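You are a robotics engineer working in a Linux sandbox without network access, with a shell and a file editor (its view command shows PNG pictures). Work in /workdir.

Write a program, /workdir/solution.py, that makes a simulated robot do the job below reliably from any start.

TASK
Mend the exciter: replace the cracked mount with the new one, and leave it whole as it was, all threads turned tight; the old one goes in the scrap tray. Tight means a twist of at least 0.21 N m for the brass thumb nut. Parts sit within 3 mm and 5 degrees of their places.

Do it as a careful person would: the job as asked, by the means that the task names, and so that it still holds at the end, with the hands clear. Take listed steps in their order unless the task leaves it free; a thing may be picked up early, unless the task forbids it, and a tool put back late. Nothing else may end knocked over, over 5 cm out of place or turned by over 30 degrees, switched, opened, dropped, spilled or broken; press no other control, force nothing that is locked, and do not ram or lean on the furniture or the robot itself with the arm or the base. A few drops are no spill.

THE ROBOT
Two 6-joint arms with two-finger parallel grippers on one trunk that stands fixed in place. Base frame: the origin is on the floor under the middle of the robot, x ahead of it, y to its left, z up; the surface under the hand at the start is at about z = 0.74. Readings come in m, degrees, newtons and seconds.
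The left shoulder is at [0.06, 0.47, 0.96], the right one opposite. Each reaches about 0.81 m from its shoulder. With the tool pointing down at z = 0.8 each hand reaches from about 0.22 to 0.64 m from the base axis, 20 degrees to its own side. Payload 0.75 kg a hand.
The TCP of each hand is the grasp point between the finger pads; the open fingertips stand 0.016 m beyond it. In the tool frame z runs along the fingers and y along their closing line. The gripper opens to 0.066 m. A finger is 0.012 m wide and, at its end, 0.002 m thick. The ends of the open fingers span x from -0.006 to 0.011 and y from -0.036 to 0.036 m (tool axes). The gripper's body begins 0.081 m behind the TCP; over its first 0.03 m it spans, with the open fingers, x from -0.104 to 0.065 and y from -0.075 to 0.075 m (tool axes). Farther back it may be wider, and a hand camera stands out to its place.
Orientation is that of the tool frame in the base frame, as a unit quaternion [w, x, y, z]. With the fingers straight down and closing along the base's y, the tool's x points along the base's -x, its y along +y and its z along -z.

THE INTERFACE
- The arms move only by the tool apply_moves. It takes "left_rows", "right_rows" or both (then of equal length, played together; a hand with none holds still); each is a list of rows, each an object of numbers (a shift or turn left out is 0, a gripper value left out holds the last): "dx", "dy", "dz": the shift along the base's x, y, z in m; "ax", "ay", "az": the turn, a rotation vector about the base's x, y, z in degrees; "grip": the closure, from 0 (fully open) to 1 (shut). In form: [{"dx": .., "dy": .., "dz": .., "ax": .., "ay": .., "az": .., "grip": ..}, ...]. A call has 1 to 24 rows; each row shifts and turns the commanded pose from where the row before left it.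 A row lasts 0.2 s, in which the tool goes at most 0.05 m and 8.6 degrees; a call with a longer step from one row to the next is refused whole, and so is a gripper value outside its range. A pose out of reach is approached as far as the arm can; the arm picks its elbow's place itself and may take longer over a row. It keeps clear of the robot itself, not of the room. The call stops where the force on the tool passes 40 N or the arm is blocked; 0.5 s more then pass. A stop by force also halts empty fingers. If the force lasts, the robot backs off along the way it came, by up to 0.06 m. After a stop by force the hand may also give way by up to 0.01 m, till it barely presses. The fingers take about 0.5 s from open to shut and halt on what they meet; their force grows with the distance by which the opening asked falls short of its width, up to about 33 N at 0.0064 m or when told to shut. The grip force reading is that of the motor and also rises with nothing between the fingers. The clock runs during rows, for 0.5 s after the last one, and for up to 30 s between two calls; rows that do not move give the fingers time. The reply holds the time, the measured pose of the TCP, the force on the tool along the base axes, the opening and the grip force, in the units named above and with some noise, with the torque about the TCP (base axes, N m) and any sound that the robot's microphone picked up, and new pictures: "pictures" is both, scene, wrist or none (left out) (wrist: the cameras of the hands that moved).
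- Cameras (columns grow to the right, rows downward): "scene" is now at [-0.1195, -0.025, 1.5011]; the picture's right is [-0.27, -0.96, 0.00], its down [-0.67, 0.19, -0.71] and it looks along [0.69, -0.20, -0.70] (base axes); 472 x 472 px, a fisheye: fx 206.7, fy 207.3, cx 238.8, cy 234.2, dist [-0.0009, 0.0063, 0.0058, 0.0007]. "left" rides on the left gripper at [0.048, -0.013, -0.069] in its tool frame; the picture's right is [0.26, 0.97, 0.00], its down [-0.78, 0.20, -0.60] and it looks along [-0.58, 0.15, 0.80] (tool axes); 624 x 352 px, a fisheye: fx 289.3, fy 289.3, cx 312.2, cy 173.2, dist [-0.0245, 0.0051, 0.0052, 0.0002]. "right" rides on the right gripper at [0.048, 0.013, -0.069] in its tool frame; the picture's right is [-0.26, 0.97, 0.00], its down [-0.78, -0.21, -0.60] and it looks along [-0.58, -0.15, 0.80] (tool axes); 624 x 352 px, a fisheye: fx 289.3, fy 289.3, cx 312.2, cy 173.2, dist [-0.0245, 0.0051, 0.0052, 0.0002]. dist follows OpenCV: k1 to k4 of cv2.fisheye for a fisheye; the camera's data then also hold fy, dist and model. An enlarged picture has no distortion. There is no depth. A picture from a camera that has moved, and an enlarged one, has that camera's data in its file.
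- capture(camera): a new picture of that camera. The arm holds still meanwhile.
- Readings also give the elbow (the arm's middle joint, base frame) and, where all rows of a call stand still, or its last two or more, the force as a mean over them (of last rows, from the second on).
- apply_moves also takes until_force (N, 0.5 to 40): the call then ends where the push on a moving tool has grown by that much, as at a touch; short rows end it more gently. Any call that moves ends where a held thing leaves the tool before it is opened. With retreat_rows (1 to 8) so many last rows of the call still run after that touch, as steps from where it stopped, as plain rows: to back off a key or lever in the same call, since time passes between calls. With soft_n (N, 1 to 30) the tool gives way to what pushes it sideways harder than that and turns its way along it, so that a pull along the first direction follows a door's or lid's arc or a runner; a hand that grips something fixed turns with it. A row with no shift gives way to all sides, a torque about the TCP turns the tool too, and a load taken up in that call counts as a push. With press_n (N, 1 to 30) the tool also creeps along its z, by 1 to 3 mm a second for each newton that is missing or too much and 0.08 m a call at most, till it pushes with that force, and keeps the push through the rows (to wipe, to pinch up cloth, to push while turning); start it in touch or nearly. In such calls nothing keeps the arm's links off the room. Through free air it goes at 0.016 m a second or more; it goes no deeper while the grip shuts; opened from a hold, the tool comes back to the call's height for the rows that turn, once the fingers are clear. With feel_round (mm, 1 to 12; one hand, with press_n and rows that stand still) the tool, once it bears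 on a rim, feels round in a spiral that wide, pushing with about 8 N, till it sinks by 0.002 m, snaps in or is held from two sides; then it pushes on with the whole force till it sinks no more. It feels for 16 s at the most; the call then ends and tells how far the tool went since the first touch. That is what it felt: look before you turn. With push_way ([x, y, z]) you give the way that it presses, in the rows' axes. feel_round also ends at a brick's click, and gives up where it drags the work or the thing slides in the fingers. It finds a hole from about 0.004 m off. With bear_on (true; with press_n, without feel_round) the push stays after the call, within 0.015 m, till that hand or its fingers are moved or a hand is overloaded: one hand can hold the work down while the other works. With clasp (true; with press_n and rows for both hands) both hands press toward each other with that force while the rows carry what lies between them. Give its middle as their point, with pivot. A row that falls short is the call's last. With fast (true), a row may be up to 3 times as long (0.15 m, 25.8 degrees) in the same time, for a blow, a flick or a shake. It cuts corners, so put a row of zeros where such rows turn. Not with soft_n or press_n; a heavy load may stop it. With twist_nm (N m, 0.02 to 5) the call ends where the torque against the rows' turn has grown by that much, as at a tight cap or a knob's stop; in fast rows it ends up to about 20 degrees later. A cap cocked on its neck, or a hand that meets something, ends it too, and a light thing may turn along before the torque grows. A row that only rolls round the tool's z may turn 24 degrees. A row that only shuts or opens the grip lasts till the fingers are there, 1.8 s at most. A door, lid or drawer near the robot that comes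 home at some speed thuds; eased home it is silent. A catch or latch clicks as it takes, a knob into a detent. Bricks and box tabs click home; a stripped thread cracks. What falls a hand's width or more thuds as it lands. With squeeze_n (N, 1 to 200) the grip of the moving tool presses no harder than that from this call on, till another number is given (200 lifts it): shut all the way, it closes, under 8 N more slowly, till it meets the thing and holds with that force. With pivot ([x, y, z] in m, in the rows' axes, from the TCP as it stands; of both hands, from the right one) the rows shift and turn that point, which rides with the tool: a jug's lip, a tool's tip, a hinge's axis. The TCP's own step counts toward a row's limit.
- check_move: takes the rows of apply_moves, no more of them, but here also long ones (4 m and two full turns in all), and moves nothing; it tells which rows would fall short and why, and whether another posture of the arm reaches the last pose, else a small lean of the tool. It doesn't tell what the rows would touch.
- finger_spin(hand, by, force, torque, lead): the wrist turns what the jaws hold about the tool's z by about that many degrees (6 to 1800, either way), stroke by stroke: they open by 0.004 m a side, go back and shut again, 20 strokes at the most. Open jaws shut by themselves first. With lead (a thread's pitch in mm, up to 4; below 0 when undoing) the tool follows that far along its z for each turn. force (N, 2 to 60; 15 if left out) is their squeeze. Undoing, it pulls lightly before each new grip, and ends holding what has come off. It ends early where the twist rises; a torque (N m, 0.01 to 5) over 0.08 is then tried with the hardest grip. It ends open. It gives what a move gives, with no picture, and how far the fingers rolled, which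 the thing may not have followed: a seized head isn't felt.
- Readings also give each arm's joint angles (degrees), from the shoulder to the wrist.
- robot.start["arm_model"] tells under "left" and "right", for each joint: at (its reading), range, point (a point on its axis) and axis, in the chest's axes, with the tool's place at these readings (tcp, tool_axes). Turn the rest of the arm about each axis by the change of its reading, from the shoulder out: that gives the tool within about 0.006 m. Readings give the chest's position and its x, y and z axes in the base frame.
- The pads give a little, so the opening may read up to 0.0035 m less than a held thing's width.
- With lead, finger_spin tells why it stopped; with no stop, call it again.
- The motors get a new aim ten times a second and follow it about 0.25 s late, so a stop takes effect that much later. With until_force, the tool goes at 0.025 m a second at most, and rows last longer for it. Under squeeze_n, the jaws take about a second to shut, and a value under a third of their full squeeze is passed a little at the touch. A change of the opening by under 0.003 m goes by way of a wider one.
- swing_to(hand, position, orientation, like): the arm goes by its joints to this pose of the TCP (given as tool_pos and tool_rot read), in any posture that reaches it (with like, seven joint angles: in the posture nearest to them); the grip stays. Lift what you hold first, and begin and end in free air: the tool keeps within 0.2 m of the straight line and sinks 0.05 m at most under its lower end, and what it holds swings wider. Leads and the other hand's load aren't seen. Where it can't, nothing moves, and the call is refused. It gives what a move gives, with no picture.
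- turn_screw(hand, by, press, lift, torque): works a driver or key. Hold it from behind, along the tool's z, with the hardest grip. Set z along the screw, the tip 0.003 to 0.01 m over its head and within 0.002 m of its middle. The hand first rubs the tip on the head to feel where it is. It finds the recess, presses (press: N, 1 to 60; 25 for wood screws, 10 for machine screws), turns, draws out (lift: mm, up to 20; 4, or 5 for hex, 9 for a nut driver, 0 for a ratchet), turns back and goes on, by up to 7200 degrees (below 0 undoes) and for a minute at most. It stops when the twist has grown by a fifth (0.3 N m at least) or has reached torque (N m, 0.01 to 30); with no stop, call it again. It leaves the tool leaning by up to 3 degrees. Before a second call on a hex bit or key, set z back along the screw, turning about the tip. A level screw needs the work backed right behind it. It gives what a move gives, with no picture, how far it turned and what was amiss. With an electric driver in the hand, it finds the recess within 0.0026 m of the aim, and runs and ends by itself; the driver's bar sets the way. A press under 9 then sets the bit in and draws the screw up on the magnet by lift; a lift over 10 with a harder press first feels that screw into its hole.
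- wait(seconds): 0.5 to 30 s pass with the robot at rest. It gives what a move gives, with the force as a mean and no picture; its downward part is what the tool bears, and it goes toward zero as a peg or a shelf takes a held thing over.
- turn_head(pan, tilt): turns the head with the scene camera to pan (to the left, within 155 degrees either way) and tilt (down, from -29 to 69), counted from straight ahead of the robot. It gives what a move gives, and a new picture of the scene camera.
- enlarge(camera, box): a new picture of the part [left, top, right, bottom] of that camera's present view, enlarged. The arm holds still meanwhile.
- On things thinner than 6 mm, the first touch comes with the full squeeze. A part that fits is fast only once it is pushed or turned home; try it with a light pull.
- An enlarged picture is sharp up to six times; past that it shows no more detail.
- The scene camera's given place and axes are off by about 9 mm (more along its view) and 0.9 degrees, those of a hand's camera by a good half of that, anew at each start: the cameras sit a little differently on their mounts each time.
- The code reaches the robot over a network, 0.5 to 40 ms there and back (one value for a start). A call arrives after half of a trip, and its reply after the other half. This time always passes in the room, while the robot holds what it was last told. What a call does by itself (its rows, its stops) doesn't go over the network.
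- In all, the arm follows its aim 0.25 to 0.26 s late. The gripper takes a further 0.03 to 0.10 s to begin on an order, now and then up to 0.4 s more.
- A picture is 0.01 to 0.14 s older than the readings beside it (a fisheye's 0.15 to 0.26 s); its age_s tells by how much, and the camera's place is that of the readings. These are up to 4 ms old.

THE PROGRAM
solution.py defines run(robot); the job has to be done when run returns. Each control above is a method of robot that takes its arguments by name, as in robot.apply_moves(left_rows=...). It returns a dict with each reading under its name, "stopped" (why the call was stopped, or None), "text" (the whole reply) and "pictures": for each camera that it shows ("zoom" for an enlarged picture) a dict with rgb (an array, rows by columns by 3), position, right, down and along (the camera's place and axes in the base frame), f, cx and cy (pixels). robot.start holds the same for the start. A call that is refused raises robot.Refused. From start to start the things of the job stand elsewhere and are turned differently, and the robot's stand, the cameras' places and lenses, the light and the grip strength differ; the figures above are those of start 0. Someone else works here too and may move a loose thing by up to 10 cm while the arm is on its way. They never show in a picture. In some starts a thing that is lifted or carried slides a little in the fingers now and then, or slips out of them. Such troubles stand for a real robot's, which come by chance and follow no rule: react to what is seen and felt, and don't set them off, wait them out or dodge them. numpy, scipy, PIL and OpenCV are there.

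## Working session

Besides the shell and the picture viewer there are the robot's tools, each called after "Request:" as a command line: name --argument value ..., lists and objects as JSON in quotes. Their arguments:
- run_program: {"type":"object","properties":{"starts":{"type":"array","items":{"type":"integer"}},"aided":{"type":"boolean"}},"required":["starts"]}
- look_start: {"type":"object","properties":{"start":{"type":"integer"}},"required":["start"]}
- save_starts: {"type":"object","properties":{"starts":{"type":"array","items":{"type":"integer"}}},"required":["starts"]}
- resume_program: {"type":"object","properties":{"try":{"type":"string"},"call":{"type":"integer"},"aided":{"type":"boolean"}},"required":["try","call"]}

Start 0 reads:
clock: 0.0
left_tool_pos: [0.3396, 0.101, 1.0465]
left_tool_rot: [-0.004, 0.0, 1.0, 0.005]
left_contact_force: [0.5, -1.0, 0.6]
left_ft_torque: [-0.02, 0.0, 0.0]
left_finger_gap: 0.066
left_gripper_force: 0.1
left_joint angles: [52.9, 21.9, 0.0, 62.4, 0.0, 96.5, 52.8]
left_elbow: [0.1613, 0.3392, 1.2155]
right_tool_pos: [0.3618, -0.2095, 1.0367]
right_tool_rot: [-0.004, -0.001, 1.0, -0.003]
right_contact_force: [1.4, -0.2, 1.3]
right_ft_torque: [-0.01, 0.0, -0.03]
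right_finger_gap: 0.0659
right_gripper_force: 0.0
right_joint angles: [40.8, 8.1, 0.0, 84.3, 0.1, 88.3, 40.6]
right_elbow: [0.1375, -0.4033, 1.25]
chest position: [0.0001, 0.0001, 0.9601]
chest axes: [[1.0, 0.0, 0.0], [0.0, 1.0, 0.0], [0.0, 0.0, 1.0]]
head pan, tilt: [-16.0, 44.4]
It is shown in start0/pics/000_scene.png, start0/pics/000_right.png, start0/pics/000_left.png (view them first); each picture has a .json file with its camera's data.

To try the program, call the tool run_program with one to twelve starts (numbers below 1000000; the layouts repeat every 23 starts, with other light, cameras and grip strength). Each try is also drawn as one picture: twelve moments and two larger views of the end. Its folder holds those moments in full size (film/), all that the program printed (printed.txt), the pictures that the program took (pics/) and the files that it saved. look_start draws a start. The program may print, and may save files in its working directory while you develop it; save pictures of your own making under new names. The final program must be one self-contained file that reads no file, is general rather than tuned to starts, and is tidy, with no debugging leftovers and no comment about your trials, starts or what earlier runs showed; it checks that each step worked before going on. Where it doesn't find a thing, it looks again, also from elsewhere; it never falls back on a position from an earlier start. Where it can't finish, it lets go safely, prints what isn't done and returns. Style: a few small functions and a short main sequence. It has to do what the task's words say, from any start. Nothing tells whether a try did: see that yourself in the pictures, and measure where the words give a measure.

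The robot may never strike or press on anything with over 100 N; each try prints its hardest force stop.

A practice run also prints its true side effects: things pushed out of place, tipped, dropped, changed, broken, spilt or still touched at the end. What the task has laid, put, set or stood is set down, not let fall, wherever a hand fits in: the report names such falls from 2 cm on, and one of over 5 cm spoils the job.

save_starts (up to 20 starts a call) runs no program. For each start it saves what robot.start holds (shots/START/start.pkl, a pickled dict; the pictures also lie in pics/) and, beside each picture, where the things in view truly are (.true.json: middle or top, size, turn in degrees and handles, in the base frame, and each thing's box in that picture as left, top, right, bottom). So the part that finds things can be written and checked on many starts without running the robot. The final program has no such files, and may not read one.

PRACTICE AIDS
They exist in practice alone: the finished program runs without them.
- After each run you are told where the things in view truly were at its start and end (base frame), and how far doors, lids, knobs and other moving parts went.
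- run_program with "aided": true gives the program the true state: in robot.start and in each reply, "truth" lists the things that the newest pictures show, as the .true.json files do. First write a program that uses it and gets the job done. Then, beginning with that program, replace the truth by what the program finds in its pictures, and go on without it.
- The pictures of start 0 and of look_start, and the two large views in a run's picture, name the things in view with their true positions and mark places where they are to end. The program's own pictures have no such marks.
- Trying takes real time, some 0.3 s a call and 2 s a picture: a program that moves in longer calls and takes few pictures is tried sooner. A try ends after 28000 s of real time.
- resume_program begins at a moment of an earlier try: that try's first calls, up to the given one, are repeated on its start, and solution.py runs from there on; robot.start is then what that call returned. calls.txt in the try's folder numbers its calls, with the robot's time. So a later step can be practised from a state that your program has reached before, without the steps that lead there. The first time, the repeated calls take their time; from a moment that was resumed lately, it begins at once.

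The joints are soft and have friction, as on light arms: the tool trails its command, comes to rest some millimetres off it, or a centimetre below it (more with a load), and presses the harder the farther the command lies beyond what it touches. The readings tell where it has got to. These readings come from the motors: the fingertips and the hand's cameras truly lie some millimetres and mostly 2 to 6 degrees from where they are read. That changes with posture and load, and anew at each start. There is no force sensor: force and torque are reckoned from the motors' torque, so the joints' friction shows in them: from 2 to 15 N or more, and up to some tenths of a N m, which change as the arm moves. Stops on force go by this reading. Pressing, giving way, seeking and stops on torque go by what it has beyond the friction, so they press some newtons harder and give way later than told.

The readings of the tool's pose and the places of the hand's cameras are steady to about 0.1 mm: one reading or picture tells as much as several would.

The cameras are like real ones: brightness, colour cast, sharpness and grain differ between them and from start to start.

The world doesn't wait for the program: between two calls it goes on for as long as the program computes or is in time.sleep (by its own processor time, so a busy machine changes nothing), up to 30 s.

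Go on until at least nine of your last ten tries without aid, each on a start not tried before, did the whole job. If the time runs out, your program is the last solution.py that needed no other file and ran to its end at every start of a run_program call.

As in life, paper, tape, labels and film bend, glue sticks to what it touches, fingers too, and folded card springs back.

```bash
cd /workdir; ls -laR . | head -50; cat start0/pics/*.json; nproc; free -g; python3 -V
```

```text
.:
total 16
drwxr-xr-x  4 agent agent 4096 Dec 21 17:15 .
drwxr-xr-x 22 root  root  4096 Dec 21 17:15 ..
drwxr-xr-x  2 agent agent 4096 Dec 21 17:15 pics
drwxr-xr-x  3 agent agent 4096 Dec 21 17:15 start0

./pics:
total 8
drwxr-xr-x 2 agent agent 4096 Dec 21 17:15 .
drwxr-xr-x 4 agent agent 4096 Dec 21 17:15 ..

./start0:
total 12
drwxr-xr-x 3 agent agent 4096 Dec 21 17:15 .
drwxr-xr-x 4 agent agent 4096 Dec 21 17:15 ..
drwxr-xr-x 2 agent agent 4096 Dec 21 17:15 pics

./start0/pics:
total 924
drwxr-xr-x 2 agent agent   4096 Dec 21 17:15 .
drwxr-xr-x 3 agent agent   4096 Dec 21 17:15 ..
-rw-r--r-- 1 agent agent    272 Jan  1  1970 000_left.json
-rw-r--r-- 1 agent agent 296779 Jan  1  1970 000_left.png
-rw-r--r-- 1 agent agent    277 Jan  1  1970 000_right.json
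-rw-r--r-- 1 agent agent 313895 Jan  1  1970 000_right.png
-rw-r--r-- 1 agent agent    275 Jan  1  1970 000_scene.json
-rw-r--r-- 1 agent agent 309221 Jan  1  1970 000_scene.png
{"position": [0.2926, 0.0882, 1.1158], "right": [-0.2561, 0.9666, 0.0126], "down": [0.7803, 0.199, 0.593], "along": [0.5706, 0.1616, -0.8052], "f": 289.3, "cx": 312.2, "cy": 173.2, "fy": 289.3, "dist": [-0.0245, 0.0051, 0.0052, 0.0002], "model": "fisheye", "age_s": 0.193}{"position": [0.3155, -0.1966, 1.1071], "right": [0.2537, 0.9672, -0.0071], "down": [0.7809, -0.2005, 0.5916], "along": [0.5708, -0.1555, -0.8062], "f": 289.3, "cx": 312.2, "cy": 173.2, "fy": 289.3, "dist": [-0.0245, 0.0051, 0.0052, 0.0002], "model": "fisheye", "age_s": 0.168}{"position": [-0.1195, -0.025, 1.5011], "right": [-0.2749, -0.9615, 0.0], "down": [-0.6722, 0.1922, -0.715], "along": [0.6874, -0.1966, -0.6992], "f": 206.7, "cx": 238.8, "cy": 234.2, "fy": 207.3, "dist": [-0.0009, 0.0063, 0.0058, 0.0007], "model": "fisheye", "age_s": 0.214}2
               total        used        free      shared  buff/cache   available
Mem:               3           0           3           0           0           3
Swap:              0           0           0
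Python 3.13.15
```

View /workdir/start0/pics/000_scene.png

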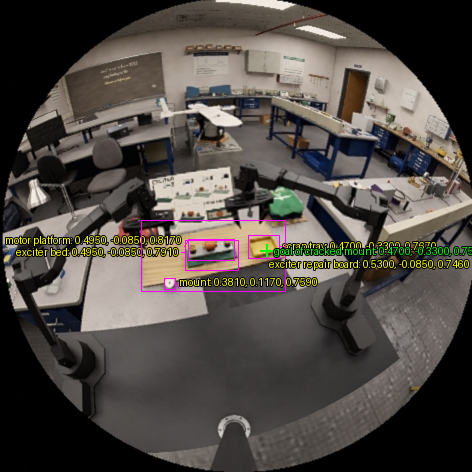

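View /workdir/start0/pics/000_right.png

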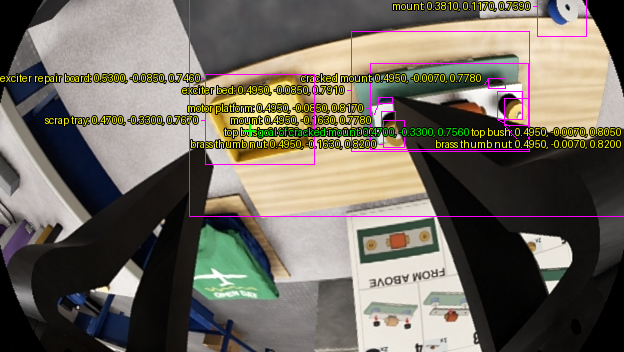

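View /workdir/start0/pics/000_left.png

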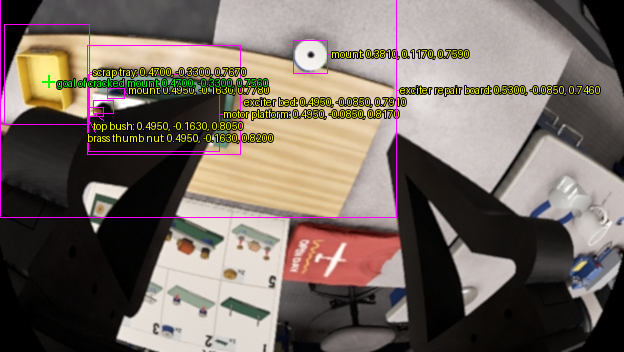

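Request:
save_starts --starts '[0,1,2,3,4,5,6,7,8,9,10,11,12,13,14,15,16,17,18,19]'

```text
shots/0: start.pkl, pics/000_scene.true.json, pics/000_right.true.json, pics/000_left.true.json
shots/1: start.pkl, pics/000_scene.true.json, pics/000_right.true.json, pics/000_left.true.json
shots/2: start.pkl, pics/000_scene.true.json, pics/000_right.true.json, pics/000_left.true.json
shots/3: start.pkl, pics/000_scene.true.json, pics/000_right.true.json, pics/000_left.true.json
shots/4: start.pkl, pics/000_scene.true.json, pics/000_right.true.json, pics/000_left.true.json
shots/5: start.pkl, pics/000_scene.true.json, pics/000_right.true.json, pics/000_left.true.json
shots/6: start.pkl, pics/000_scene.true.json, pics/000_right.true.json, pics/000_left.true.json
shots/7: start.pkl, pics/000_scene.true.json, pics/000_right.true.json, pics/000_left.true.json
shots/8: start.pkl, pics/000_scene.true.json, pics/000_right.true.json, pics/000_left.true.json
shots/9: start.pkl, pics/000_scene.true.json, pics/000_right.true.json, pics/000_left.true.json
shots/10: start.pkl, pics/000_scene.true.json, pics/000_right.true.json, pics/000_left.true.json
shots/11: start.pkl, pics/000_scene.true.json, pics/000_right.true.json, pics/000_left.true.json
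shots/12: start.pkl, pics/000_scene.true.json, pics/000_right.true.json, pics/000_left.true.json
shots/13: start.pkl, pics/000_scene.true.json, pics/000_right.true.json, pics/000_left.true.json
shots/14: start.pkl, pics/000_scene.true.json, pics/000_right.true.json, pics/000_left.true.json
shots/15: start.pkl, pics/000_scene.true.json, pics/000_right.true.json, pics/000_left.true.json
shots/16: start.pkl, pics/000_scene.true.json, pics/000_right.true.json, pics/000_left.true.json
shots/17: start.pkl, pics/000_scene.true.json, pics/000_right.true.json, pics/000_left.true.json
shots/18: start.pkl, pics/000_scene.true.json, pics/000_right.true.json, pics/000_left.true.json
shots/19: start.pkl, pics/000_scene.true.json, pics/000_right.true.json, pics/000_left.true.json
```

Request:
look_start --start 1

```text
clock: 0.0
left_tool_pos: [0.3011, 0.1873, 1.0925]
left_tool_rot: [-0.004, 0.0, 1.0, 0.004]
left_contact_force: [0.6, 0.3, 0.1]
left_ft_torque: [-0.03, -0.06, -0.01]
left_finger_gap: 0.0659
left_gripper_force: 0.0
left_joint angles: [49.5, 3.2, 0.0, 80.0, 0.0, 97.5, 49.5]
left_elbow: [0.1103, 0.4128, 1.2545]
right_tool_pos: [0.3284, -0.1324, 1.0345]
right_tool_rot: [-0.004, -0.001, 1.0, -0.005]
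right_contact_force: [0.6, 0.1, 0.1]
right_ft_torque: [-0.04, 0.01, 0.0]
right_finger_gap: 0.0658
right_gripper_force: 0.1
right_joint angles: [51.5, 14.6, 0.0, 75.6, 0.0, 90.4, 51.4]
right_elbow: [0.1444, -0.3659, 1.2338]
chest position: [-0.0, 0.0, 0.9599]
chest axes: [[1.0, 0.0, 0.0], [0.0, 1.0, 0.0], [0.0, 0.0, 1.0]]
head pan, tilt: [10.7, 49.1]
pictures: runs/002_start1/pics/000_scene.png, runs/002_start1/pics/000_right.png, runs/002_start1/pics/000_left.png
```

```bash
cd /workdir; cat shots/0/pics/000_scene.true.json; echo; cat shots/0/pics/000_right.true.json; echo; python3 -c "
import pickle
d=pickle.load(open('shots/0/start.pkl','rb'))
for k,v in d.items():
    if k=='pictures':
        for c,p in v.items(): print(c,{a:(b if a!='rgb' else b.shape) for a,b in p.items()})
    else: print(k,repr(v))
"; pip list 2>/dev/null
```

```text
{"time_s": 0.0, "things": [{"name": "exciter bed", "centre": [0.495, -0.085, 0.791], "size": [0.23, 0.1, 0.079], "yaw": -90.0, "tilt": 0, "foot_top_z": [0.752, 0.831], "box": [185, 240, 238, 270]}, {"name": "motor platform", "centre": [0.495, -0.085, 0.817], "size": [0.2, 0.052, 0.055], "yaw": -90.0, "tilt": 0, "foot_top_z": [0.79, 0.845], "box": [188, 239, 234, 260]}, {"name": "mount", "centre": [0.381, 0.117, 0.759], "size": [0.04, 0.04, 0.024], "yaw": -5.0, "tilt": 24, "foot_top_z": [0.739, 0.779], "box": [164, 278, 175, 289]}, {"name": "top bush", "centre": [0.495, -0.007, 0.805], "size": [0.03, 0.03, 0.015], "yaw": -90.0, "tilt": 0, "foot_top_z": [0.798, 0.813]}, {"name": "mount", "centre": [0.495, -0.163, 0.778], "size": [0.04, 0.04, 0.024], "yaw": -90.0, "tilt": 0, "foot_top_z": [0.766, 0.79]}, {"name": "top bush", "centre": [0.495, -0.163, 0.805], "size": [0.03, 0.03, 0.015], "yaw": -90.0, "tilt": 0, "foot_top_z": [0.798, 0.813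]}, {"name": "brass thumb nut", "centre": [0.495, -0.007, 0.82], "size": [0.03, 0.03, 0.015], "yaw": -90.0, "tilt": 0, "foot_top_z": [0.813, 0.828]}, {"name": "brass thumb nut", "centre": [0.495, -0.163, 0.82], "size": [0.03, 0.03, 0.015], "yaw": -90.0, "tilt": 0, "foot_top_z": [0.813, 0.828]}, {"name": "cracked mount", "centre": [0.495, -0.007, 0.778], "size": [0.04, 0.04, 0.024], "yaw": -90.0, "tilt": 0, "foot_top_z": [0.766, 0.79]}, {"name": "scrap tray", "top": [0.47, -0.33, 0.756], "size": [0.106, 0.086], "yaw": -90.0}, {"name": "scrap tray", "centre": [0.47, -0.33, 0.767], "size": [0.12, 0.1, 0.03], "yaw": -90.0, "tilt": 0, "foot_top_z": [0.752, 0.782], "box": [248, 235, 279, 258]}, {"name": "exciter repair board", "centre": [0.53, -0.085, 0.746], "size": [0.66, 0.27, 0.012], "yaw": -90.0, "tilt": 0, "foot_top_z": [0.74, 0.752], "box": [141, 220, 285, 291]}]}
{"time_s": 0.0, "things": [{"name": "exciter bed", "centre": [0.495, -0.085, 0.791], "size": [0.23, 0.1, 0.079], "yaw": -90.0, "tilt": 0, "foot_top_z": [0.752, 0.831], "box": [351, 31, 529, 151]}, {"name": "motor platform", "centre": [0.495, -0.085, 0.817], "size": [0.2, 0.052, 0.055], "yaw": -90.0, "tilt": 0, "foot_top_z": [0.79, 0.845], "box": [370, 63, 528, 149]}, {"name": "mount", "centre": [0.381, 0.117, 0.759], "size": [0.04, 0.04, 0.024], "yaw": -5.0, "tilt": 24, "foot_top_z": [0.739, 0.779], "box": [537, -19, 586, 36]}, {"name": "top bush", "centre": [0.495, -0.007, 0.805], "size": [0.03, 0.03, 0.015], "yaw": -90.0, "tilt": 0, "foot_top_z": [0.798, 0.813], "box": [497, 91, 522, 119]}, {"name": "mount", "centre": [0.495, -0.163, 0.778], "size": [0.04, 0.04, 0.024], "yaw": -90.0, "tilt": 0, "foot_top_z": [0.766, 0.79], "box": [378, 97, 392, 103]}, {"name": "top bush", "centre": [0.495, -0.163, 0.805], "size":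 [0.03, 0.03, 0.015], "yaw": -90.0, "tilt": 0, "foot_top_z": [0.798, 0.813], "box": [381, 111, 395, 131]}, {"name": "brass thumb nut", "centre": [0.495, -0.007, 0.82], "size": [0.03, 0.03, 0.015], "yaw": -90.0, "tilt": 0, "foot_top_z": [0.813, 0.828], "box": [504, 98, 529, 125]}, {"name": "brass thumb nut", "centre": [0.495, -0.163, 0.82], "size": [0.03, 0.03, 0.015], "yaw": -90.0, "tilt": 0, "foot_top_z": [0.813, 0.828], "box": [383, 120, 404, 147]}, {"name": "cracked mount", "centre": [0.495, -0.007, 0.778], "size": [0.04, 0.04, 0.024], "yaw": -90.0, "tilt": 0, "foot_top_z": [0.766, 0.79], "box": [488, 78, 505, 88]}, {"name": "scrap tray", "top": [0.47, -0.33, 0.756], "size": [0.106, 0.086], "yaw": -90.0}, {"name": "scrap tray", "centre": [0.47, -0.33, 0.767], "size": [0.12, 0.1, 0.03], "yaw": -90.0, "tilt": 0, "foot_top_z": [0.752, 0.782], "box": [205, 74, 314, 164]}, {"name": "exciter repair board", "centre": [0.53, -0.085, 0.746], "size": [0.66, 0.27, 0.012], "yaw": -90.0, "tilt": 0, "foot_top_z": [0.74, 0.752], "box": [189, -55, 636, 216]}]}
stopped None
text 'clock: 0.0\nleft_tool_pos: [0.3396, 0.101, 1.0465]\nleft_tool_rot: [-0.004, 0.0, 1.0, 0.005]\nleft_contact_force: [0.5, -1.0, 0.6]\nleft_ft_torque: [-0.02, 0.0, 0.0]\nleft_finger_gap: 0.066\nleft_gripper_force: 0.1\nleft_joint angles: [52.9, 21.9, 0.0, 62.4, 0.0, 96.5, 52.8]\nleft_elbow: [0.1613, 0.3392, 1.2155]\nright_tool_pos: [0.3618, -0.2095, 1.0367]\nright_tool_rot: [-0.004, -0.001, 1.0, -0.003]\nright_contact_force: [1.4, -0.2, 1.3]\nright_ft_torque: [-0.01, 0.0, -0.03]\nright_finger_gap: 0.0659\nright_gripper_force: 0.0\nright_joint angles: [40.8, 8.1, 0.0, 84.3, 0.1, 88.3, 40.6]\nright_elbow: [0.1375, -0.4033, 1.25]\nchest position: [0.0001, 0.0001, 0.9601]\nchest axes: [[1.0, 0.0, 0.0], [0.0, 1.0, 0.0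], [0.0, 0.0, 1.0]]\nhead pan, tilt: [-16.0, 44.4]'
clock 0.0
left_tool_pos [0.3396, 0.101, 1.0465]
left_tool_rot [-0.004, 0.0, 1.0, 0.005]
left_contact_force [0.5, -1.0, 0.6]
left_ft_torque [-0.02, 0.0, 0.0]
left_finger_gap 0.066
left_gripper_force 0.1
left_joint angles [52.9, 21.9, 0.0, 62.4, 0.0, 96.5, 52.8]
left_elbow [0.1613, 0.3392, 1.2155]
right_tool_pos [0.3618, -0.2095, 1.0367]
right_tool_rot [-0.004, -0.001, 1.0, -0.003]
right_contact_force [1.4, -0.2, 1.3]
right_ft_torque [-0.01, 0.0, -0.03]
right_finger_gap 0.0659
right_gripper_force 0.0
right_joint angles [40.8, 8.1, 0.0, 84.3, 0.1, 88.3, 40.6]
right_elbow [0.1375, -0.4033, 1.25]
chest position [0.0001, 0.0001, 0.9601]
chest axes [[1.0, 0.0, 0.0], [0.0, 1.0, 0.0], [0.0, 0.0, 1.0]]
head pan, tilt [-16.0, 44.4]
scene {'position': array([-0.1195, -0.025 ,  1.5011]), 'right': array([-0.2749, -0.9615,  0.    ]), 'down': array([-0.6722,  0.1922, -0.715 ]), 'along': array([ 0.6874, -0.1966, -0.6992]), 'f': 206.7, 'cx': 238.8, 'cy': 234.2, 'fy': 207.3, 'dist': array([-0.0009,  0.0063,  0.0058,  0.0007]), 'model': 'fisheye', 'age_s': 0.214, 'rgb': (472, 472, 3)}
right {'position': array([ 0.3155, -0.1966,  1.1071]), 'right': array([ 0.2537,  0.9672, -0.0071]), 'down': array([ 0.7809, -0.2005,  0.5916]), 'along': array([ 0.5708, -0.1555, -0.8062]), 'f': 289.3, 'cx': 312.2, 'cy': 173.2, 'fy': 289.3, 'dist': array([-0.0245,  0.0051,  0.0052,  0.0002]), 'model': 'fisheye', 'age_s': 0.168, 'rgb': (352, 624, 3)}
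left {'position': array([0.2926, 0.0882, 1.1158]), 'right': array([-0.2561,  0.9666,  0.0126]), 'down': array([0.7803, 0.199 , 0.593 ]), 'along': array([ 0.5706,  0.1616, -0.8052]), 'f': 289.3, 'cx': 312.2, 'cy': 173.2, 'fy': 289.3, 'dist': array([-0.0245,  0.0051,  0.0052,  0.0002]), 'model': 'fisheye', 'age_s': 0.193, 'rgb': (352, 624, 3)}
arm_model {'left': {'at': [52.85, 21.91, 0.0, 62.36, 0.03, 96.54, 52.79], 'range': [[-175.0, 175.0], [-104.0, 70.0], [0.0, 0.0], [2.0, 178.0], [-175.0, 175.0], [-105.0, 126.0], [-175.0, 175.0]], 'point': [[0.06, 0.47, -0.048], [0.06, 0.47, 0.0], [0.06, 0.47, 0.0], [0.161, 0.3367, 0.2561], [0.2811, 0.1781, 0.2761], [0.3412, 0.0988, 0.2861], [0.3403, 0.0999, 0.1814]], 'axis': [[0.0, 0.0, -1.0], [0.7971, 0.6038, 0.0], [0.0, 0.0, 0.0], [0.7971, 0.6038, 0.0], [-0.6008, 0.7931, -0.0999], [0.7971, 0.6038, -0.0005], [0.0088, -0.0109, 0.9999]], 'slides': [False, False, False, False, False, False, False], 'tcp': [0.3395, 0.101, 0.0864], 'tool_axes': [[-1.0, 0.0003, 0.008], [0.0004, 0.9999, 0.0109], [-0.008, 0.0109, -0.9999]]}, 'right': {'at': [40.78, 8.05, 0.0, 84.28, 0.11, 88.27, 40.62], 'range': [[-175.0, 175.0], [-104.0, 70.0], [0.0, 0.0], [2.0, 178.0], [-175.0, 175.0], [-105.0, 126.0], [-175.0, 175.0]], 'point': [[0.06, -0.47, -0.0481], [0.06, -0.47, 0.0], [0.06, -0.47, 0.0], [0.1365, -0.404, 0.2887], [0.2878, -0.2735, 0.2806], [0.3634, -0.2083, 0.2765], [0.3625, -0.2088, 0.1718]], 'axis': [[0.0, 0.0, 1.0], [-0.6532, 0.7572, 0.0], [0.0, 0.0, 0.0], [-0.6532, 0.7572, 0.0], [0.7566, 0.6526, -0.0407], [-0.6531, 0.7573, 0.002], [-0.0093, -0.0054, -0.9999]], 'slides': [False, False, False, False, False, False, False], 'tcp': [0.3617, -0.2093, 0.0768], 'tool_axes': [[-1.0, -0.0018, 0.0085], [-0.0019, 1.0, -0.0054], [-0.0085, -0.0054, -0.9999]]}}
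```

View /workdir/runs/002_start1/pics/000_scene.png

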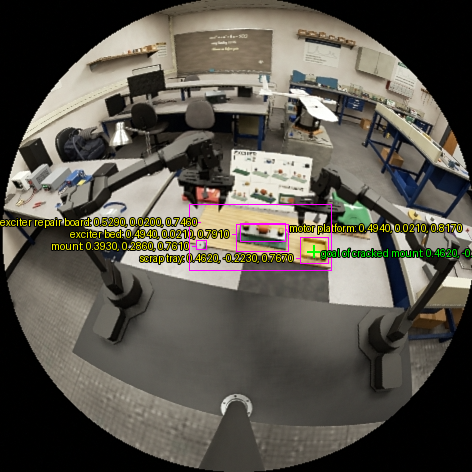

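```bash
cd /workdir; python3 -c "
import json,glob
for s in range(20):
    T={}
    print('---',s)
    d=json.load(open(f'shots/{s}/pics/000_scene.true.json'))
    for t in d['things']:
        if 'centre' in t and t['name'] not in ('top bush','brass thumb nut'): print('  ',t['name'],t['centre'],t['size'],t['yaw'],t['tilt'],t['foot_top_z'])
"; python3 -m pip list 2>/dev/null; python3 -c "import cv2,scipy,numpy;print(cv2.__version__,scipy.__version__,numpy.__version__)"; which gcc g++ cc
```

```text
--- 0
   exciter bed [0.495, -0.085, 0.791] [0.23, 0.1, 0.079] -90.0 0 [0.752, 0.831]
   motor platform [0.495, -0.085, 0.817] [0.2, 0.052, 0.055] -90.0 0 [0.79, 0.845]
   mount [0.381, 0.117, 0.759] [0.04, 0.04, 0.024] -5.0 24 [0.739, 0.779]
   mount [0.495, -0.163, 0.778] [0.04, 0.04, 0.024] -90.0 0 [0.766, 0.79]
   cracked mount [0.495, -0.007, 0.778] [0.04, 0.04, 0.024] -90.0 0 [0.766, 0.79]
   scrap tray [0.47, -0.33, 0.767] [0.12, 0.1, 0.03] -90.0 0 [0.752, 0.782]
   exciter repair board [0.53, -0.085, 0.746] [0.66, 0.27, 0.012] -90.0 0 [0.74, 0.752]
--- 1
   exciter bed [0.494, 0.021, 0.791] [0.23, 0.1, 0.079] -92.0 0 [0.752, 0.831]
   motor platform [0.494, 0.021, 0.817] [0.2, 0.052, 0.055] -92.0 0 [0.79, 0.845]
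   mount [0.393, 0.286, 0.761] [0.04, 0.04, 0.024] -104.0 38 [0.737, 0.786]
   mount [0.492, -0.057, 0.778] [0.04, 0.04, 0.024] -92.0 0 [0.766, 0.79]
   cracked mount [0.496, 0.099, 0.778] [0.04, 0.04, 0.024] -92.0 0 [0.766, 0.79]
   scrap tray [0.462, -0.223, 0.767] [0.12, 0.1, 0.03] -92.0 0 [0.752, 0.782]
   exciter repair board [0.529, 0.02, 0.746] [0.66, 0.27, 0.012] -92.0 0 [0.74, 0.752]
--- 2
   exciter bed [0.493, -0.011, 0.791] [0.23, 0.1, 0.079] -91.0 0 [0.752, 0.831]
   motor platform [0.493, -0.011, 0.817] [0.2, 0.052, 0.055] -91.0 0 [0.79, 0.845]
   mount [0.379, 0.029, 0.759] [0.04, 0.04, 0.024] -176.0 23 [0.739, 0.778]
   mount [0.492, -0.089, 0.778] [0.04, 0.04, 0.024] -91.0 0 [0.766, 0.79]
   cracked mount [0.494, 0.067, 0.778] [0.04, 0.04, 0.024] -91.0 0 [0.766, 0.79]
   exciter repair board [0.528, -0.012, 0.746] [0.66, 0.27, 0.012] -91.0 0 [0.74, 0.752]
   scrap tray [0.465, -0.256, 0.767] [0.12, 0.1, 0.03] -91.0 0 [0.752, 0.782]
--- 3
   exciter bed [0.495, 0.015, 0.791] [0.23, 0.1, 0.079] -90.0 0 [0.752, 0.831]
   motor platform [0.495, 0.015, 0.817] [0.2, 0.052, 0.055] -90.0 0 [0.79, 0.845]
   mount [0.398, 0.285, 0.764] [0.04, 0.04, 0.024] -51.0 0 [0.752, 0.776]
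   mount [0.495, -0.063, 0.778] [0.04, 0.04, 0.024] -90.0 0 [0.766, 0.79]
   cracked mount [0.495, 0.093, 0.778] [0.04, 0.04, 0.024] -90.0 0 [0.766, 0.79]
   exciter repair board [0.53, 0.015, 0.746] [0.66, 0.27, 0.012] -90.0 0 [0.74, 0.752]
--- 4
   exciter bed [0.495, 0.015, 0.791] [0.23, 0.1, 0.079] -90.0 0 [0.752, 0.831]
   motor platform [0.495, 0.015, 0.817] [0.2, 0.052, 0.055] -90.0 0 [0.79, 0.845]
   mount [0.381, 0.269, 0.759] [0.04, 0.04, 0.024] 67.0 24 [0.737, 0.78]
   mount [0.495, -0.063, 0.778] [0.04, 0.04, 0.024] -90.0 0 [0.766, 0.79]
   cracked mount [0.495, 0.093, 0.778] [0.04, 0.04, 0.024] -90.0 0 [0.766, 0.79]
   exciter repair board [0.53, 0.015, 0.746] [0.66, 0.27, 0.012] -90.0 0 [0.74, 0.752]
   scrap tray [0.47, -0.23, 0.767] [0.12, 0.1, 0.03] -90.0 0 [0.752, 0.782]
--- 5
   exciter bed [0.49, 0.025, 0.791] [0.23, 0.1, 0.079] -91.0 0 [0.752, 0.831]
   motor platform [0.49, 0.025, 0.817] [0.2, 0.052, 0.055] -91.0 0 [0.79, 0.845]
   mount [0.423, 0.294, 0.764] [0.04, 0.04, 0.024] 13.0 0 [0.752, 0.776]
   mount [0.489, -0.053, 0.778] [0.04, 0.04, 0.024] -91.0 0 [0.766, 0.79]
   cracked mount [0.492, 0.103, 0.778] [0.04, 0.04, 0.024] -91.0 0 [0.766, 0.79]
   exciter repair board [0.525, 0.024, 0.746] [0.66, 0.27, 0.012] -91.0 0 [0.74, 0.752]
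   scrap tray [0.46, -0.219, 0.767] [0.12, 0.1, 0.03] -91.0 0 [0.752, 0.782]
--- 6
   exciter bed [0.493, 0.014, 0.791] [0.23, 0.1, 0.079] -90.0 0 [0.752, 0.831]
   motor platform [0.493, 0.014, 0.817] [0.2, 0.052, 0.055] -90.0 0 [0.79, 0.845]
   mount [0.392, 0.273, 0.764] [0.04, 0.04, 0.024] 158.0 0 [0.752, 0.776]
   mount [0.493, -0.064, 0.778] [0.04, 0.04, 0.024] -90.0 0 [0.766, 0.79]
   cracked mount [0.492, 0.092, 0.778] [0.04, 0.04, 0.024] -90.0 0 [0.766, 0.79]
   scrap tray [0.469, -0.232, 0.767] [0.12, 0.1, 0.03] -90.0 0 [0.752, 0.782]
   exciter repair board [0.528, 0.014, 0.746] [0.66, 0.27, 0.012] -90.0 0 [0.74, 0.752]
--- 7
   exciter bed [0.493, -0.077, 0.791] [0.23, 0.1, 0.079] -90.0 0 [0.752, 0.831]
   motor platform [0.493, -0.077, 0.817] [0.2, 0.052, 0.055] -90.0 0 [0.79, 0.845]
   mount [0.461, 0.203, 0.764] [0.04, 0.04, 0.024] 117.0 0 [0.752, 0.776]
   mount [0.493, -0.155, 0.778] [0.04, 0.04, 0.024] -90.0 0 [0.766, 0.79]
   cracked mount [0.494, 0.001, 0.778] [0.04, 0.04, 0.024] -90.0 0 [0.766, 0.79]
   scrap tray [0.466, -0.321, 0.767] [0.12, 0.1, 0.03] -90.0 0 [0.752, 0.782]
   exciter repair board [0.528, -0.077, 0.746] [0.66, 0.27, 0.012] -90.0 0 [0.74, 0.752]
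--- 8
   exciter bed [0.492, 0.024, 0.791] [0.23, 0.1, 0.079] -90.0 0 [0.752, 0.831]
   motor platform [0.492, 0.024, 0.817] [0.2, 0.052, 0.055] -90.0 0 [0.79, 0.845]
   mount [0.453, 0.277, 0.764] [0.04, 0.04, 0.024] -54.0 0 [0.752, 0.776]
   mount [0.491, -0.054, 0.778] [0.04, 0.04, 0.024] -90.0 0 [0.766, 0.79]
   scrap tray [0.465, -0.221, 0.767] [0.12, 0.1, 0.03] -90.0 0 [0.752, 0.782]
   exciter repair board [0.527, 0.024, 0.746] [0.66, 0.27, 0.012] -90.0 0 [0.74, 0.752]
--- 9
   exciter bed [0.499, -0.079, 0.791] [0.23, 0.1, 0.079] -92.0 0 [0.752, 0.831]
   motor platform [0.499, -0.079, 0.817] [0.2, 0.052, 0.055] -92.0 0 [0.79, 0.845]
   mount [0.447, 0.178, 0.764] [0.04, 0.04, 0.024] 0.0 0 [0.752, 0.776]
   cracked mount [0.501, -0.001, 0.778] [0.04, 0.04, 0.024] -92.0 0 [0.766, 0.79]
   scrap tray [0.467, -0.324, 0.767] [0.12, 0.1, 0.03] -92.0 0 [0.752, 0.782]
   exciter repair board [0.534, -0.08, 0.746] [0.66, 0.27, 0.012] -92.0 0 [0.74, 0.752]
--- 10
   exciter bed [0.549, 0.152, 0.791] [0.23, 0.1, 0.079] -89.0 0 [0.752, 0.831]
   motor platform [0.549, 0.152, 0.817] [0.2, 0.052, 0.055] -89.0 0 [0.79, 0.845]
   mount [0.471, 0.412, 0.764] [0.04, 0.04, 0.024] -39.0 0 [0.752, 0.776]
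   mount [0.55, 0.074, 0.778] [0.04, 0.04, 0.024] -89.0 0 [0.766, 0.79]
--- 11
   exciter bed [0.495, 0.015, 0.791] [0.23, 0.1, 0.079] -90.0 0 [0.752, 0.831]
   motor platform [0.495, 0.015, 0.817] [0.2, 0.052, 0.055] -90.0 0 [0.79, 0.845]
   mount [0.436, 0.271, 0.764] [0.04, 0.04, 0.024] 131.0 0 [0.752, 0.776]
   mount [0.495, -0.063, 0.778] [0.04, 0.04, 0.024] -90.0 0 [0.766, 0.79]
   cracked mount [0.495, 0.093, 0.778] [0.04, 0.04, 0.024] -90.0 0 [0.766, 0.79]
   scrap tray [0.47, -0.23, 0.767] [0.12, 0.1, 0.03] -90.0 0 [0.752, 0.782]
   exciter repair board [0.53, 0.015, 0.746] [0.66, 0.27, 0.012] -90.0 0 [0.74, 0.752]
--- 12
   exciter bed [0.553, 0.139, 0.791] [0.23, 0.1, 0.079] -91.0 0 [0.752, 0.831]
   motor platform [0.553, 0.139, 0.817] [0.2, 0.052, 0.055] -91.0 0 [0.79, 0.845]
   mount [0.48, 0.4, 0.764] [0.04, 0.04, 0.024] 108.0 0 [0.752, 0.776]
   mount [0.552, 0.061, 0.778] [0.04, 0.04, 0.024] -91.0 0 [0.766, 0.79]
   cracked mount [0.554, 0.217, 0.778] [0.04, 0.04, 0.024] -91.0 0 [0.766, 0.79]
   scrap tray [0.523, -0.106, 0.767] [0.12, 0.1, 0.03] -91.0 0 [0.752, 0.782]
   exciter repair board [0.588, 0.138, 0.746] [0.66, 0.27, 0.012] -91.0 0 [0.74, 0.752]
--- 13
   exciter bed [0.495, 0.015, 0.791] [0.23, 0.1, 0.079] -90.0 0 [0.752, 0.831]
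   motor platform [0.495, 0.015, 0.817] [0.2, 0.052, 0.055] -90.0 0 [0.79, 0.845]
   mount [0.379, 0.13, 0.758] [0.04, 0.04, 0.024] -179.0 21 [0.74, 0.777]
   mount [0.495, -0.063, 0.778] [0.04, 0.04, 0.024] -90.0 0 [0.766, 0.79]
   cracked mount [0.495, 0.093, 0.778] [0.04, 0.04, 0.024] -90.0 0 [0.766, 0.79]
   scrap tray [0.47, -0.23, 0.767] [0.12, 0.1, 0.03] -90.0 0 [0.752, 0.782]
   exciter repair board [0.53, 0.015, 0.746] [0.66, 0.27, 0.012] -90.0 0 [0.74, 0.752]
--- 14
   exciter bed [0.49, -0.072, 0.791] [0.23, 0.1, 0.079] -91.0 0 [0.752, 0.831]
   motor platform [0.49, -0.072, 0.817] [0.2, 0.052, 0.055] -91.0 0 [0.79, 0.845]
   mount [0.396, 0.2, 0.764] [0.04, 0.04, 0.024] 8.0 0 [0.752, 0.776]
   mount [0.489, -0.15, 0.778] [0.04, 0.04, 0.024] -91.0 0 [0.766, 0.79]
   cracked mount [0.491, 0.006, 0.778] [0.04, 0.04, 0.024] -91.0 0 [0.766, 0.79]
   exciter repair board [0.525, -0.072, 0.746] [0.66, 0.27, 0.012] -91.0 0 [0.74, 0.752]
   scrap tray [0.463, -0.317, 0.767] [0.12, 0.1, 0.03] -91.0 0 [0.752, 0.782]
--- 15
   exciter bed [0.494, -0.011, 0.791] [0.23, 0.1, 0.079] -89.0 0 [0.752, 0.831]
   motor platform [0.494, -0.011, 0.817] [0.2, 0.052, 0.055] -89.0 0 [0.79, 0.845]
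   mount [0.441, 0.282, 0.764] [0.04, 0.04, 0.024] 23.0 0 [0.752, 0.776]
   mount [0.496, -0.089, 0.778] [0.04, 0.04, 0.024] -89.0 0 [0.766, 0.79]
   cracked mount [0.492, 0.067, 0.778] [0.04, 0.04, 0.024] -89.0 0 [0.766, 0.79]
   exciter repair board [0.529, -0.01, 0.746] [0.66, 0.27, 0.012] -89.0 0 [0.74, 0.752]
   scrap tray [0.474, -0.256, 0.767] [0.12, 0.1, 0.03] -89.0 0 [0.752, 0.782]
--- 16
   exciter bed [0.491, 0.032, 0.791] [0.23, 0.1, 0.079] -92.0 0 [0.752, 0.831]
   motor platform [0.491, 0.032, 0.817] [0.2, 0.052, 0.055] -92.0 0 [0.79, 0.845]
   mount [0.38, 0.297, 0.758] [0.04, 0.04, 0.024] 54.0 21 [0.737, 0.778]
   mount [0.488, -0.046, 0.778] [0.04, 0.04, 0.024] -92.0 0 [0.766, 0.79]
   cracked mount [0.493, 0.11, 0.778] [0.04, 0.04, 0.024] -92.0 0 [0.766, 0.79]
   scrap tray [0.456, -0.212, 0.767] [0.12, 0.1, 0.03] -92.0 0 [0.752, 0.782]
   exciter repair board [0.526, 0.031, 0.746] [0.66, 0.27, 0.012] -92.0 0 [0.74, 0.752]
--- 17
   exciter bed [0.495, 0.023, 0.791] [0.23, 0.1, 0.079] -89.0 0 [0.752, 0.831]
   motor platform [0.495, 0.023, 0.817] [0.2, 0.052, 0.055] -89.0 0 [0.79, 0.845]
   mount [0.448, 0.288, 0.764] [0.04, 0.04, 0.024] 84.0 0 [0.752, 0.776]
   mount [0.497, -0.055, 0.778] [0.04, 0.04, 0.024] -89.0 0 [0.766, 0.79]
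   cracked mount [0.493, 0.101, 0.778] [0.04, 0.04, 0.024] -89.0 0 [0.766, 0.79]
   scrap tray [0.476, -0.223, 0.767] [0.12, 0.1, 0.03] -89.0 0 [0.752, 0.782]
   exciter repair board [0.53, 0.024, 0.746] [0.66, 0.27, 0.012] -89.0 0 [0.74, 0.752]
--- 18
   exciter bed [0.492, 0.024, 0.791] [0.23, 0.1, 0.079] -90.0 0 [0.752, 0.831]
   motor platform [0.492, 0.024, 0.817] [0.2, 0.052, 0.055] -90.0 0 [0.79, 0.845]
   mount [0.394, 0.302, 0.764] [0.04, 0.04, 0.024] 161.0 0 [0.752, 0.776]
   mount [0.493, -0.054, 0.778] [0.04, 0.04, 0.024] -90.0 0 [0.766, 0.79]
   cracked mount [0.492, 0.102, 0.778] [0.04, 0.04, 0.024] -90.0 0 [0.766, 0.79]
   scrap tray [0.469, -0.222, 0.767] [0.12, 0.1, 0.03] -90.0 0 [0.752, 0.782]
   exciter repair board [0.527, 0.024, 0.746] [0.66, 0.27, 0.012] -90.0 0 [0.74, 0.752]
--- 19
   exciter bed [0.495, 0.015, 0.791] [0.23, 0.1, 0.079] -90.0 0 [0.752, 0.831]
   motor platform [0.495, 0.015, 0.817] [0.2, 0.052, 0.055] -90.0 0 [0.79, 0.845]
   mount [0.384, 0.275, 0.76] [0.04, 0.04, 0.024] 60.0 28 [0.736, 0.783]
   mount [0.495, -0.063, 0.778] [0.04, 0.04, 0.024] -90.0 0 [0.766, 0.79]
   cracked mount [0.495, 0.093, 0.778] [0.04, 0.04, 0.024] -90.0 0 [0.766, 0.79]
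   scrap tray [0.47, -0.23, 0.767] [0.12, 0.1, 0.03] -90.0 0 [0.752, 0.782]
   exciter repair board [0.53, 0.015, 0.746] [0.66, 0.27, 0.012] -90.0 0 [0.74, 0.752]
4.12.0 1.16.1 2.3.5which: no gcc in (/usr/local/sbin:/usr/local/bin:/usr/sbin:/usr/bin:/sbin:/bin)
which: no g++ in (/usr/local/sbin:/usr/local/bin:/usr/sbin:/usr/bin:/sbin:/bin)
which: no cc in (/usr/local/sbin:/usr/local/bin:/usr/sbin:/usr/bin:/sbin:/bin)
```

```bash
cd /workdir; mkdir -p dev; cat > solution.py <<'EOF'
import numpy as np
def run(robot):
    s = robot.start
    print(s['text'])
    # move hands apart so the scene camera sees the sheet
    r = robot.apply_moves(left_rows=[{"dy":0.03}]*6, right_rows=[{"dy":-0.03}]*6, pictures="both")
    print(r['text'])
    r = robot.enlarge(camera="scene", box=[140,160,240,235]); print(r['text'])
    print({k:(v if k!='rgb' else v.shape) for k,v in r['pictures']['zoom'].items()})
    r = robot.enlarge(camera="scene", box=[175,220,250,280]); print(r['text'])
    r = robot.enlarge(camera="scene", box=[130,200,300,310]); print(r['text'])
    r = robot.enlarge(camera="scene", box=[150,265,190,305]); print(r['text'])
EOF
```

```text
(no output)
```

Request:
run_program --starts '[0]' --aided true

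```text
start 0: the program ran to its end; ended at 2 s after 5 calls; force stops 0; side effects: none; picture: runs/003_start0/film.png
truly, at the start (base frame, m): exciter bed middle [0.495, -0.085, 0.791], turned -90.0 degrees; motor platform middle [0.495, -0.085, 0.817], turned -90.0 degrees; mount middle [0.381, 0.117, 0.759], turned -5.0 degrees; top bush middle [0.495, -0.007, 0.805], turned -90.0 degrees; mount middle [0.495, -0.163, 0.778], turned -90.0 degrees; top bush middle [0.495, -0.163, 0.805], turned -90.0 degrees; brass thumb nut middle [0.495, -0.007, 0.82], turned -90.0 degrees; brass thumb nut middle [0.495, -0.163, 0.82], turned -90.0 degrees; cracked mount middle [0.495, -0.007, 0.778], turned -90.0 degrees; scrap tray top [0.47, -0.33, 0.756], turned -90.0 degrees; scrap tray middle [0.47, -0.33, 0.767], turned -90.0 degrees; exciter repair board middle [0.53, -0.085, 0.746], turned -90.0 degrees
truly, at the end (base frame, m): exciter bed middle [0.495, -0.085, 0.791], turned -90.0 degrees; motor platform middle [0.495, -0.085, 0.817], turned -90.0 degrees; mount middle [0.381, 0.117, 0.759], turned -5.0 degrees; top bush middle [0.495, -0.007, 0.805], turned -90.0 degrees; mount middle [0.495, -0.163, 0.778], turned -90.0 degrees; top bush middle [0.495, -0.163, 0.805], turned -90.0 degrees; brass thumb nut middle [0.495, -0.007, 0.82], turned -90.0 degrees; brass thumb nut middle [0.495, -0.163, 0.82], turned -90.0 degrees; cracked mount middle [0.495, -0.007, 0.778], turned -90.0 degrees; scrap tray top [0.47, -0.33, 0.756], turned -90.0 degrees; scrap tray middle [0.47, -0.33, 0.767], turned -90.0 degrees
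clock: 0.0
left_tool_pos: [0.3396, 0.101, 1.0465]
left_tool_rot: [-0.004, 0.0, 1.0, 0.005]
left_contact_force: [0.5, -1.0, 0.6]
left_ft_torque: [-0.02, 0.0, 0.0]
left_finger_gap: 0.066
left_gripper_force: 0.1
left_joint angles: [52.9, 21.9, 0.0, 62.4, 0.0, 96.5, 52.8]
left_elbow: [0.1613, 0.3392, 1.2155]
right_tool_pos: [0.3618, -0.2095, 1.0367]
right_tool_rot: [-0.004, -0.001, 1.0, -0.003]
right_contact_force: [1.4, -0.2, 1.3]
right_ft_torque: [-0.01, 0.0, -0.03]
right_finger_gap: 0.0659
right_gripper_force: 0.0
right_joint angles: [40.8, 8.1, 0.0, 84.3, 0.1, 88.3, 40.6]
right_elbow: [0.1375, -0.4033, 1.25]
chest position: [0.0001, 0.0001, 0.9601]
chest axes: [[1.0, 0.0, 0.0], [0.0, 1.0, 0.0], [0.0, 0.0, 1.0]]
head pan, tilt: [-16.0, 44.4]
clock: 1.8
left_tool_pos: [0.341, 0.2766, 1.044]
left_tool_rot: [-0.01, 0.0, 1.0, 0.005]
left_contact_force: [9.6, -6.5, 4.5]
left_ft_torque: [0.18, 0.15, -0.01]
left_finger_gap: 0.066
left_gripper_force: 0.0
left_joint angles: [34.4, -2.5, 0.0, 96.1, 0.3, 87.8, 34.3]
left_elbow: [0.0984, 0.4453, 1.2613]
right_tool_pos: [0.3647, -0.3891, 1.0352]
right_tool_rot: [-0.014, -0.001, 1.0, -0.001]
right_contact_force: [10.0, 3.7, 4.6]
right_ft_torque: [-0.08, 0.23, -0.03]
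right_finger_gap: 0.0659
right_gripper_force: 0.1
right_joint angles: [14.6, -7.1, 0.0, 102.8, 0.3, 85.9, 14.4]
right_elbow: [0.0808, -0.4639, 1.2644]
left joints allow a turn about the tool's z of: [210.0, -140.0]
right joints allow a turn about the tool's z of: [160.0, -190.0]
chest position: [0.0001, 0.0001, 0.9601]
chest axes: [[1.0, 0.0, 0.0], [0.0, 1.0, 0.0], [0.0, 0.0, 1.0]]
head pan, tilt: [-16.0, 44.4]
4.15 times; it has an f, cx and cy of its own
{'position': array([-0.1195, -0.025 ,  1.5011]), 'right': array([-0.2749, -0.9615,  0.    ]), 'down': array([-0.6722,  0.1922, -0.715 ]), 'along': array([ 0.6874, -0.1966, -0.6992]), 'f': 857.7, 'cx': 466.5, 'cy': 408.7, 'age_s': 0.229, 'rgb': (472, 472, 3)}
6.03 times; it has an f, cx and cy of its own
2.45 times; it has an f, cx and cy of its own
8.52 times; it has an f, cx and cy of its own
```

```bash
cd /workdir; ls -R runs/003_start0; cat runs/003_start0/calls.txt; cd runs/003_start0/pics; python3 -c "
from PIL import Image
import glob
fs=sorted(glob.glob('*zoom*.png'));print(fs)
im=Image.new('RGB',(1400,1400))
for i,f in enumerate(fs): im.paste(Image.open(f).resize((700,700),Image.LANCZOS),((i%2)*700,(i//2)*700))
im.save('/workdir/dev/m.png')"
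```

```text
runs/003_start0:
calls.txt
film
film.png
pics
printed.txt
solution.py

runs/003_start0/film:
00_0s.png
01_0s.png
02_0s.png
03_2s.png
04_2s.png
05_2s.png
06_2s.png
07_2s.png
08_2s.png
09_2s.png
10_2s.png
11_2s.png

runs/003_start0/pics:
000_left.json
000_left.png
000_right.json
000_right.png
000_scene.json
000_scene.png
001_left.json
001_left.png
001_right.json
001_right.png
001_scene.json
001_scene.png
002_zoom.json
002_zoom.png
003_zoom.json
003_zoom.png
004_zoom.json
004_zoom.png
005_zoom.json
005_zoom.png
1 1.8 s apply_moves
2 1.8 s enlarge
3 1.8 s enlarge
4 1.9 s enlarge
5 1.9 s enlarge
['002_zoom.png', '003_zoom.png', '004_zoom.png', '005_zoom.png']
```

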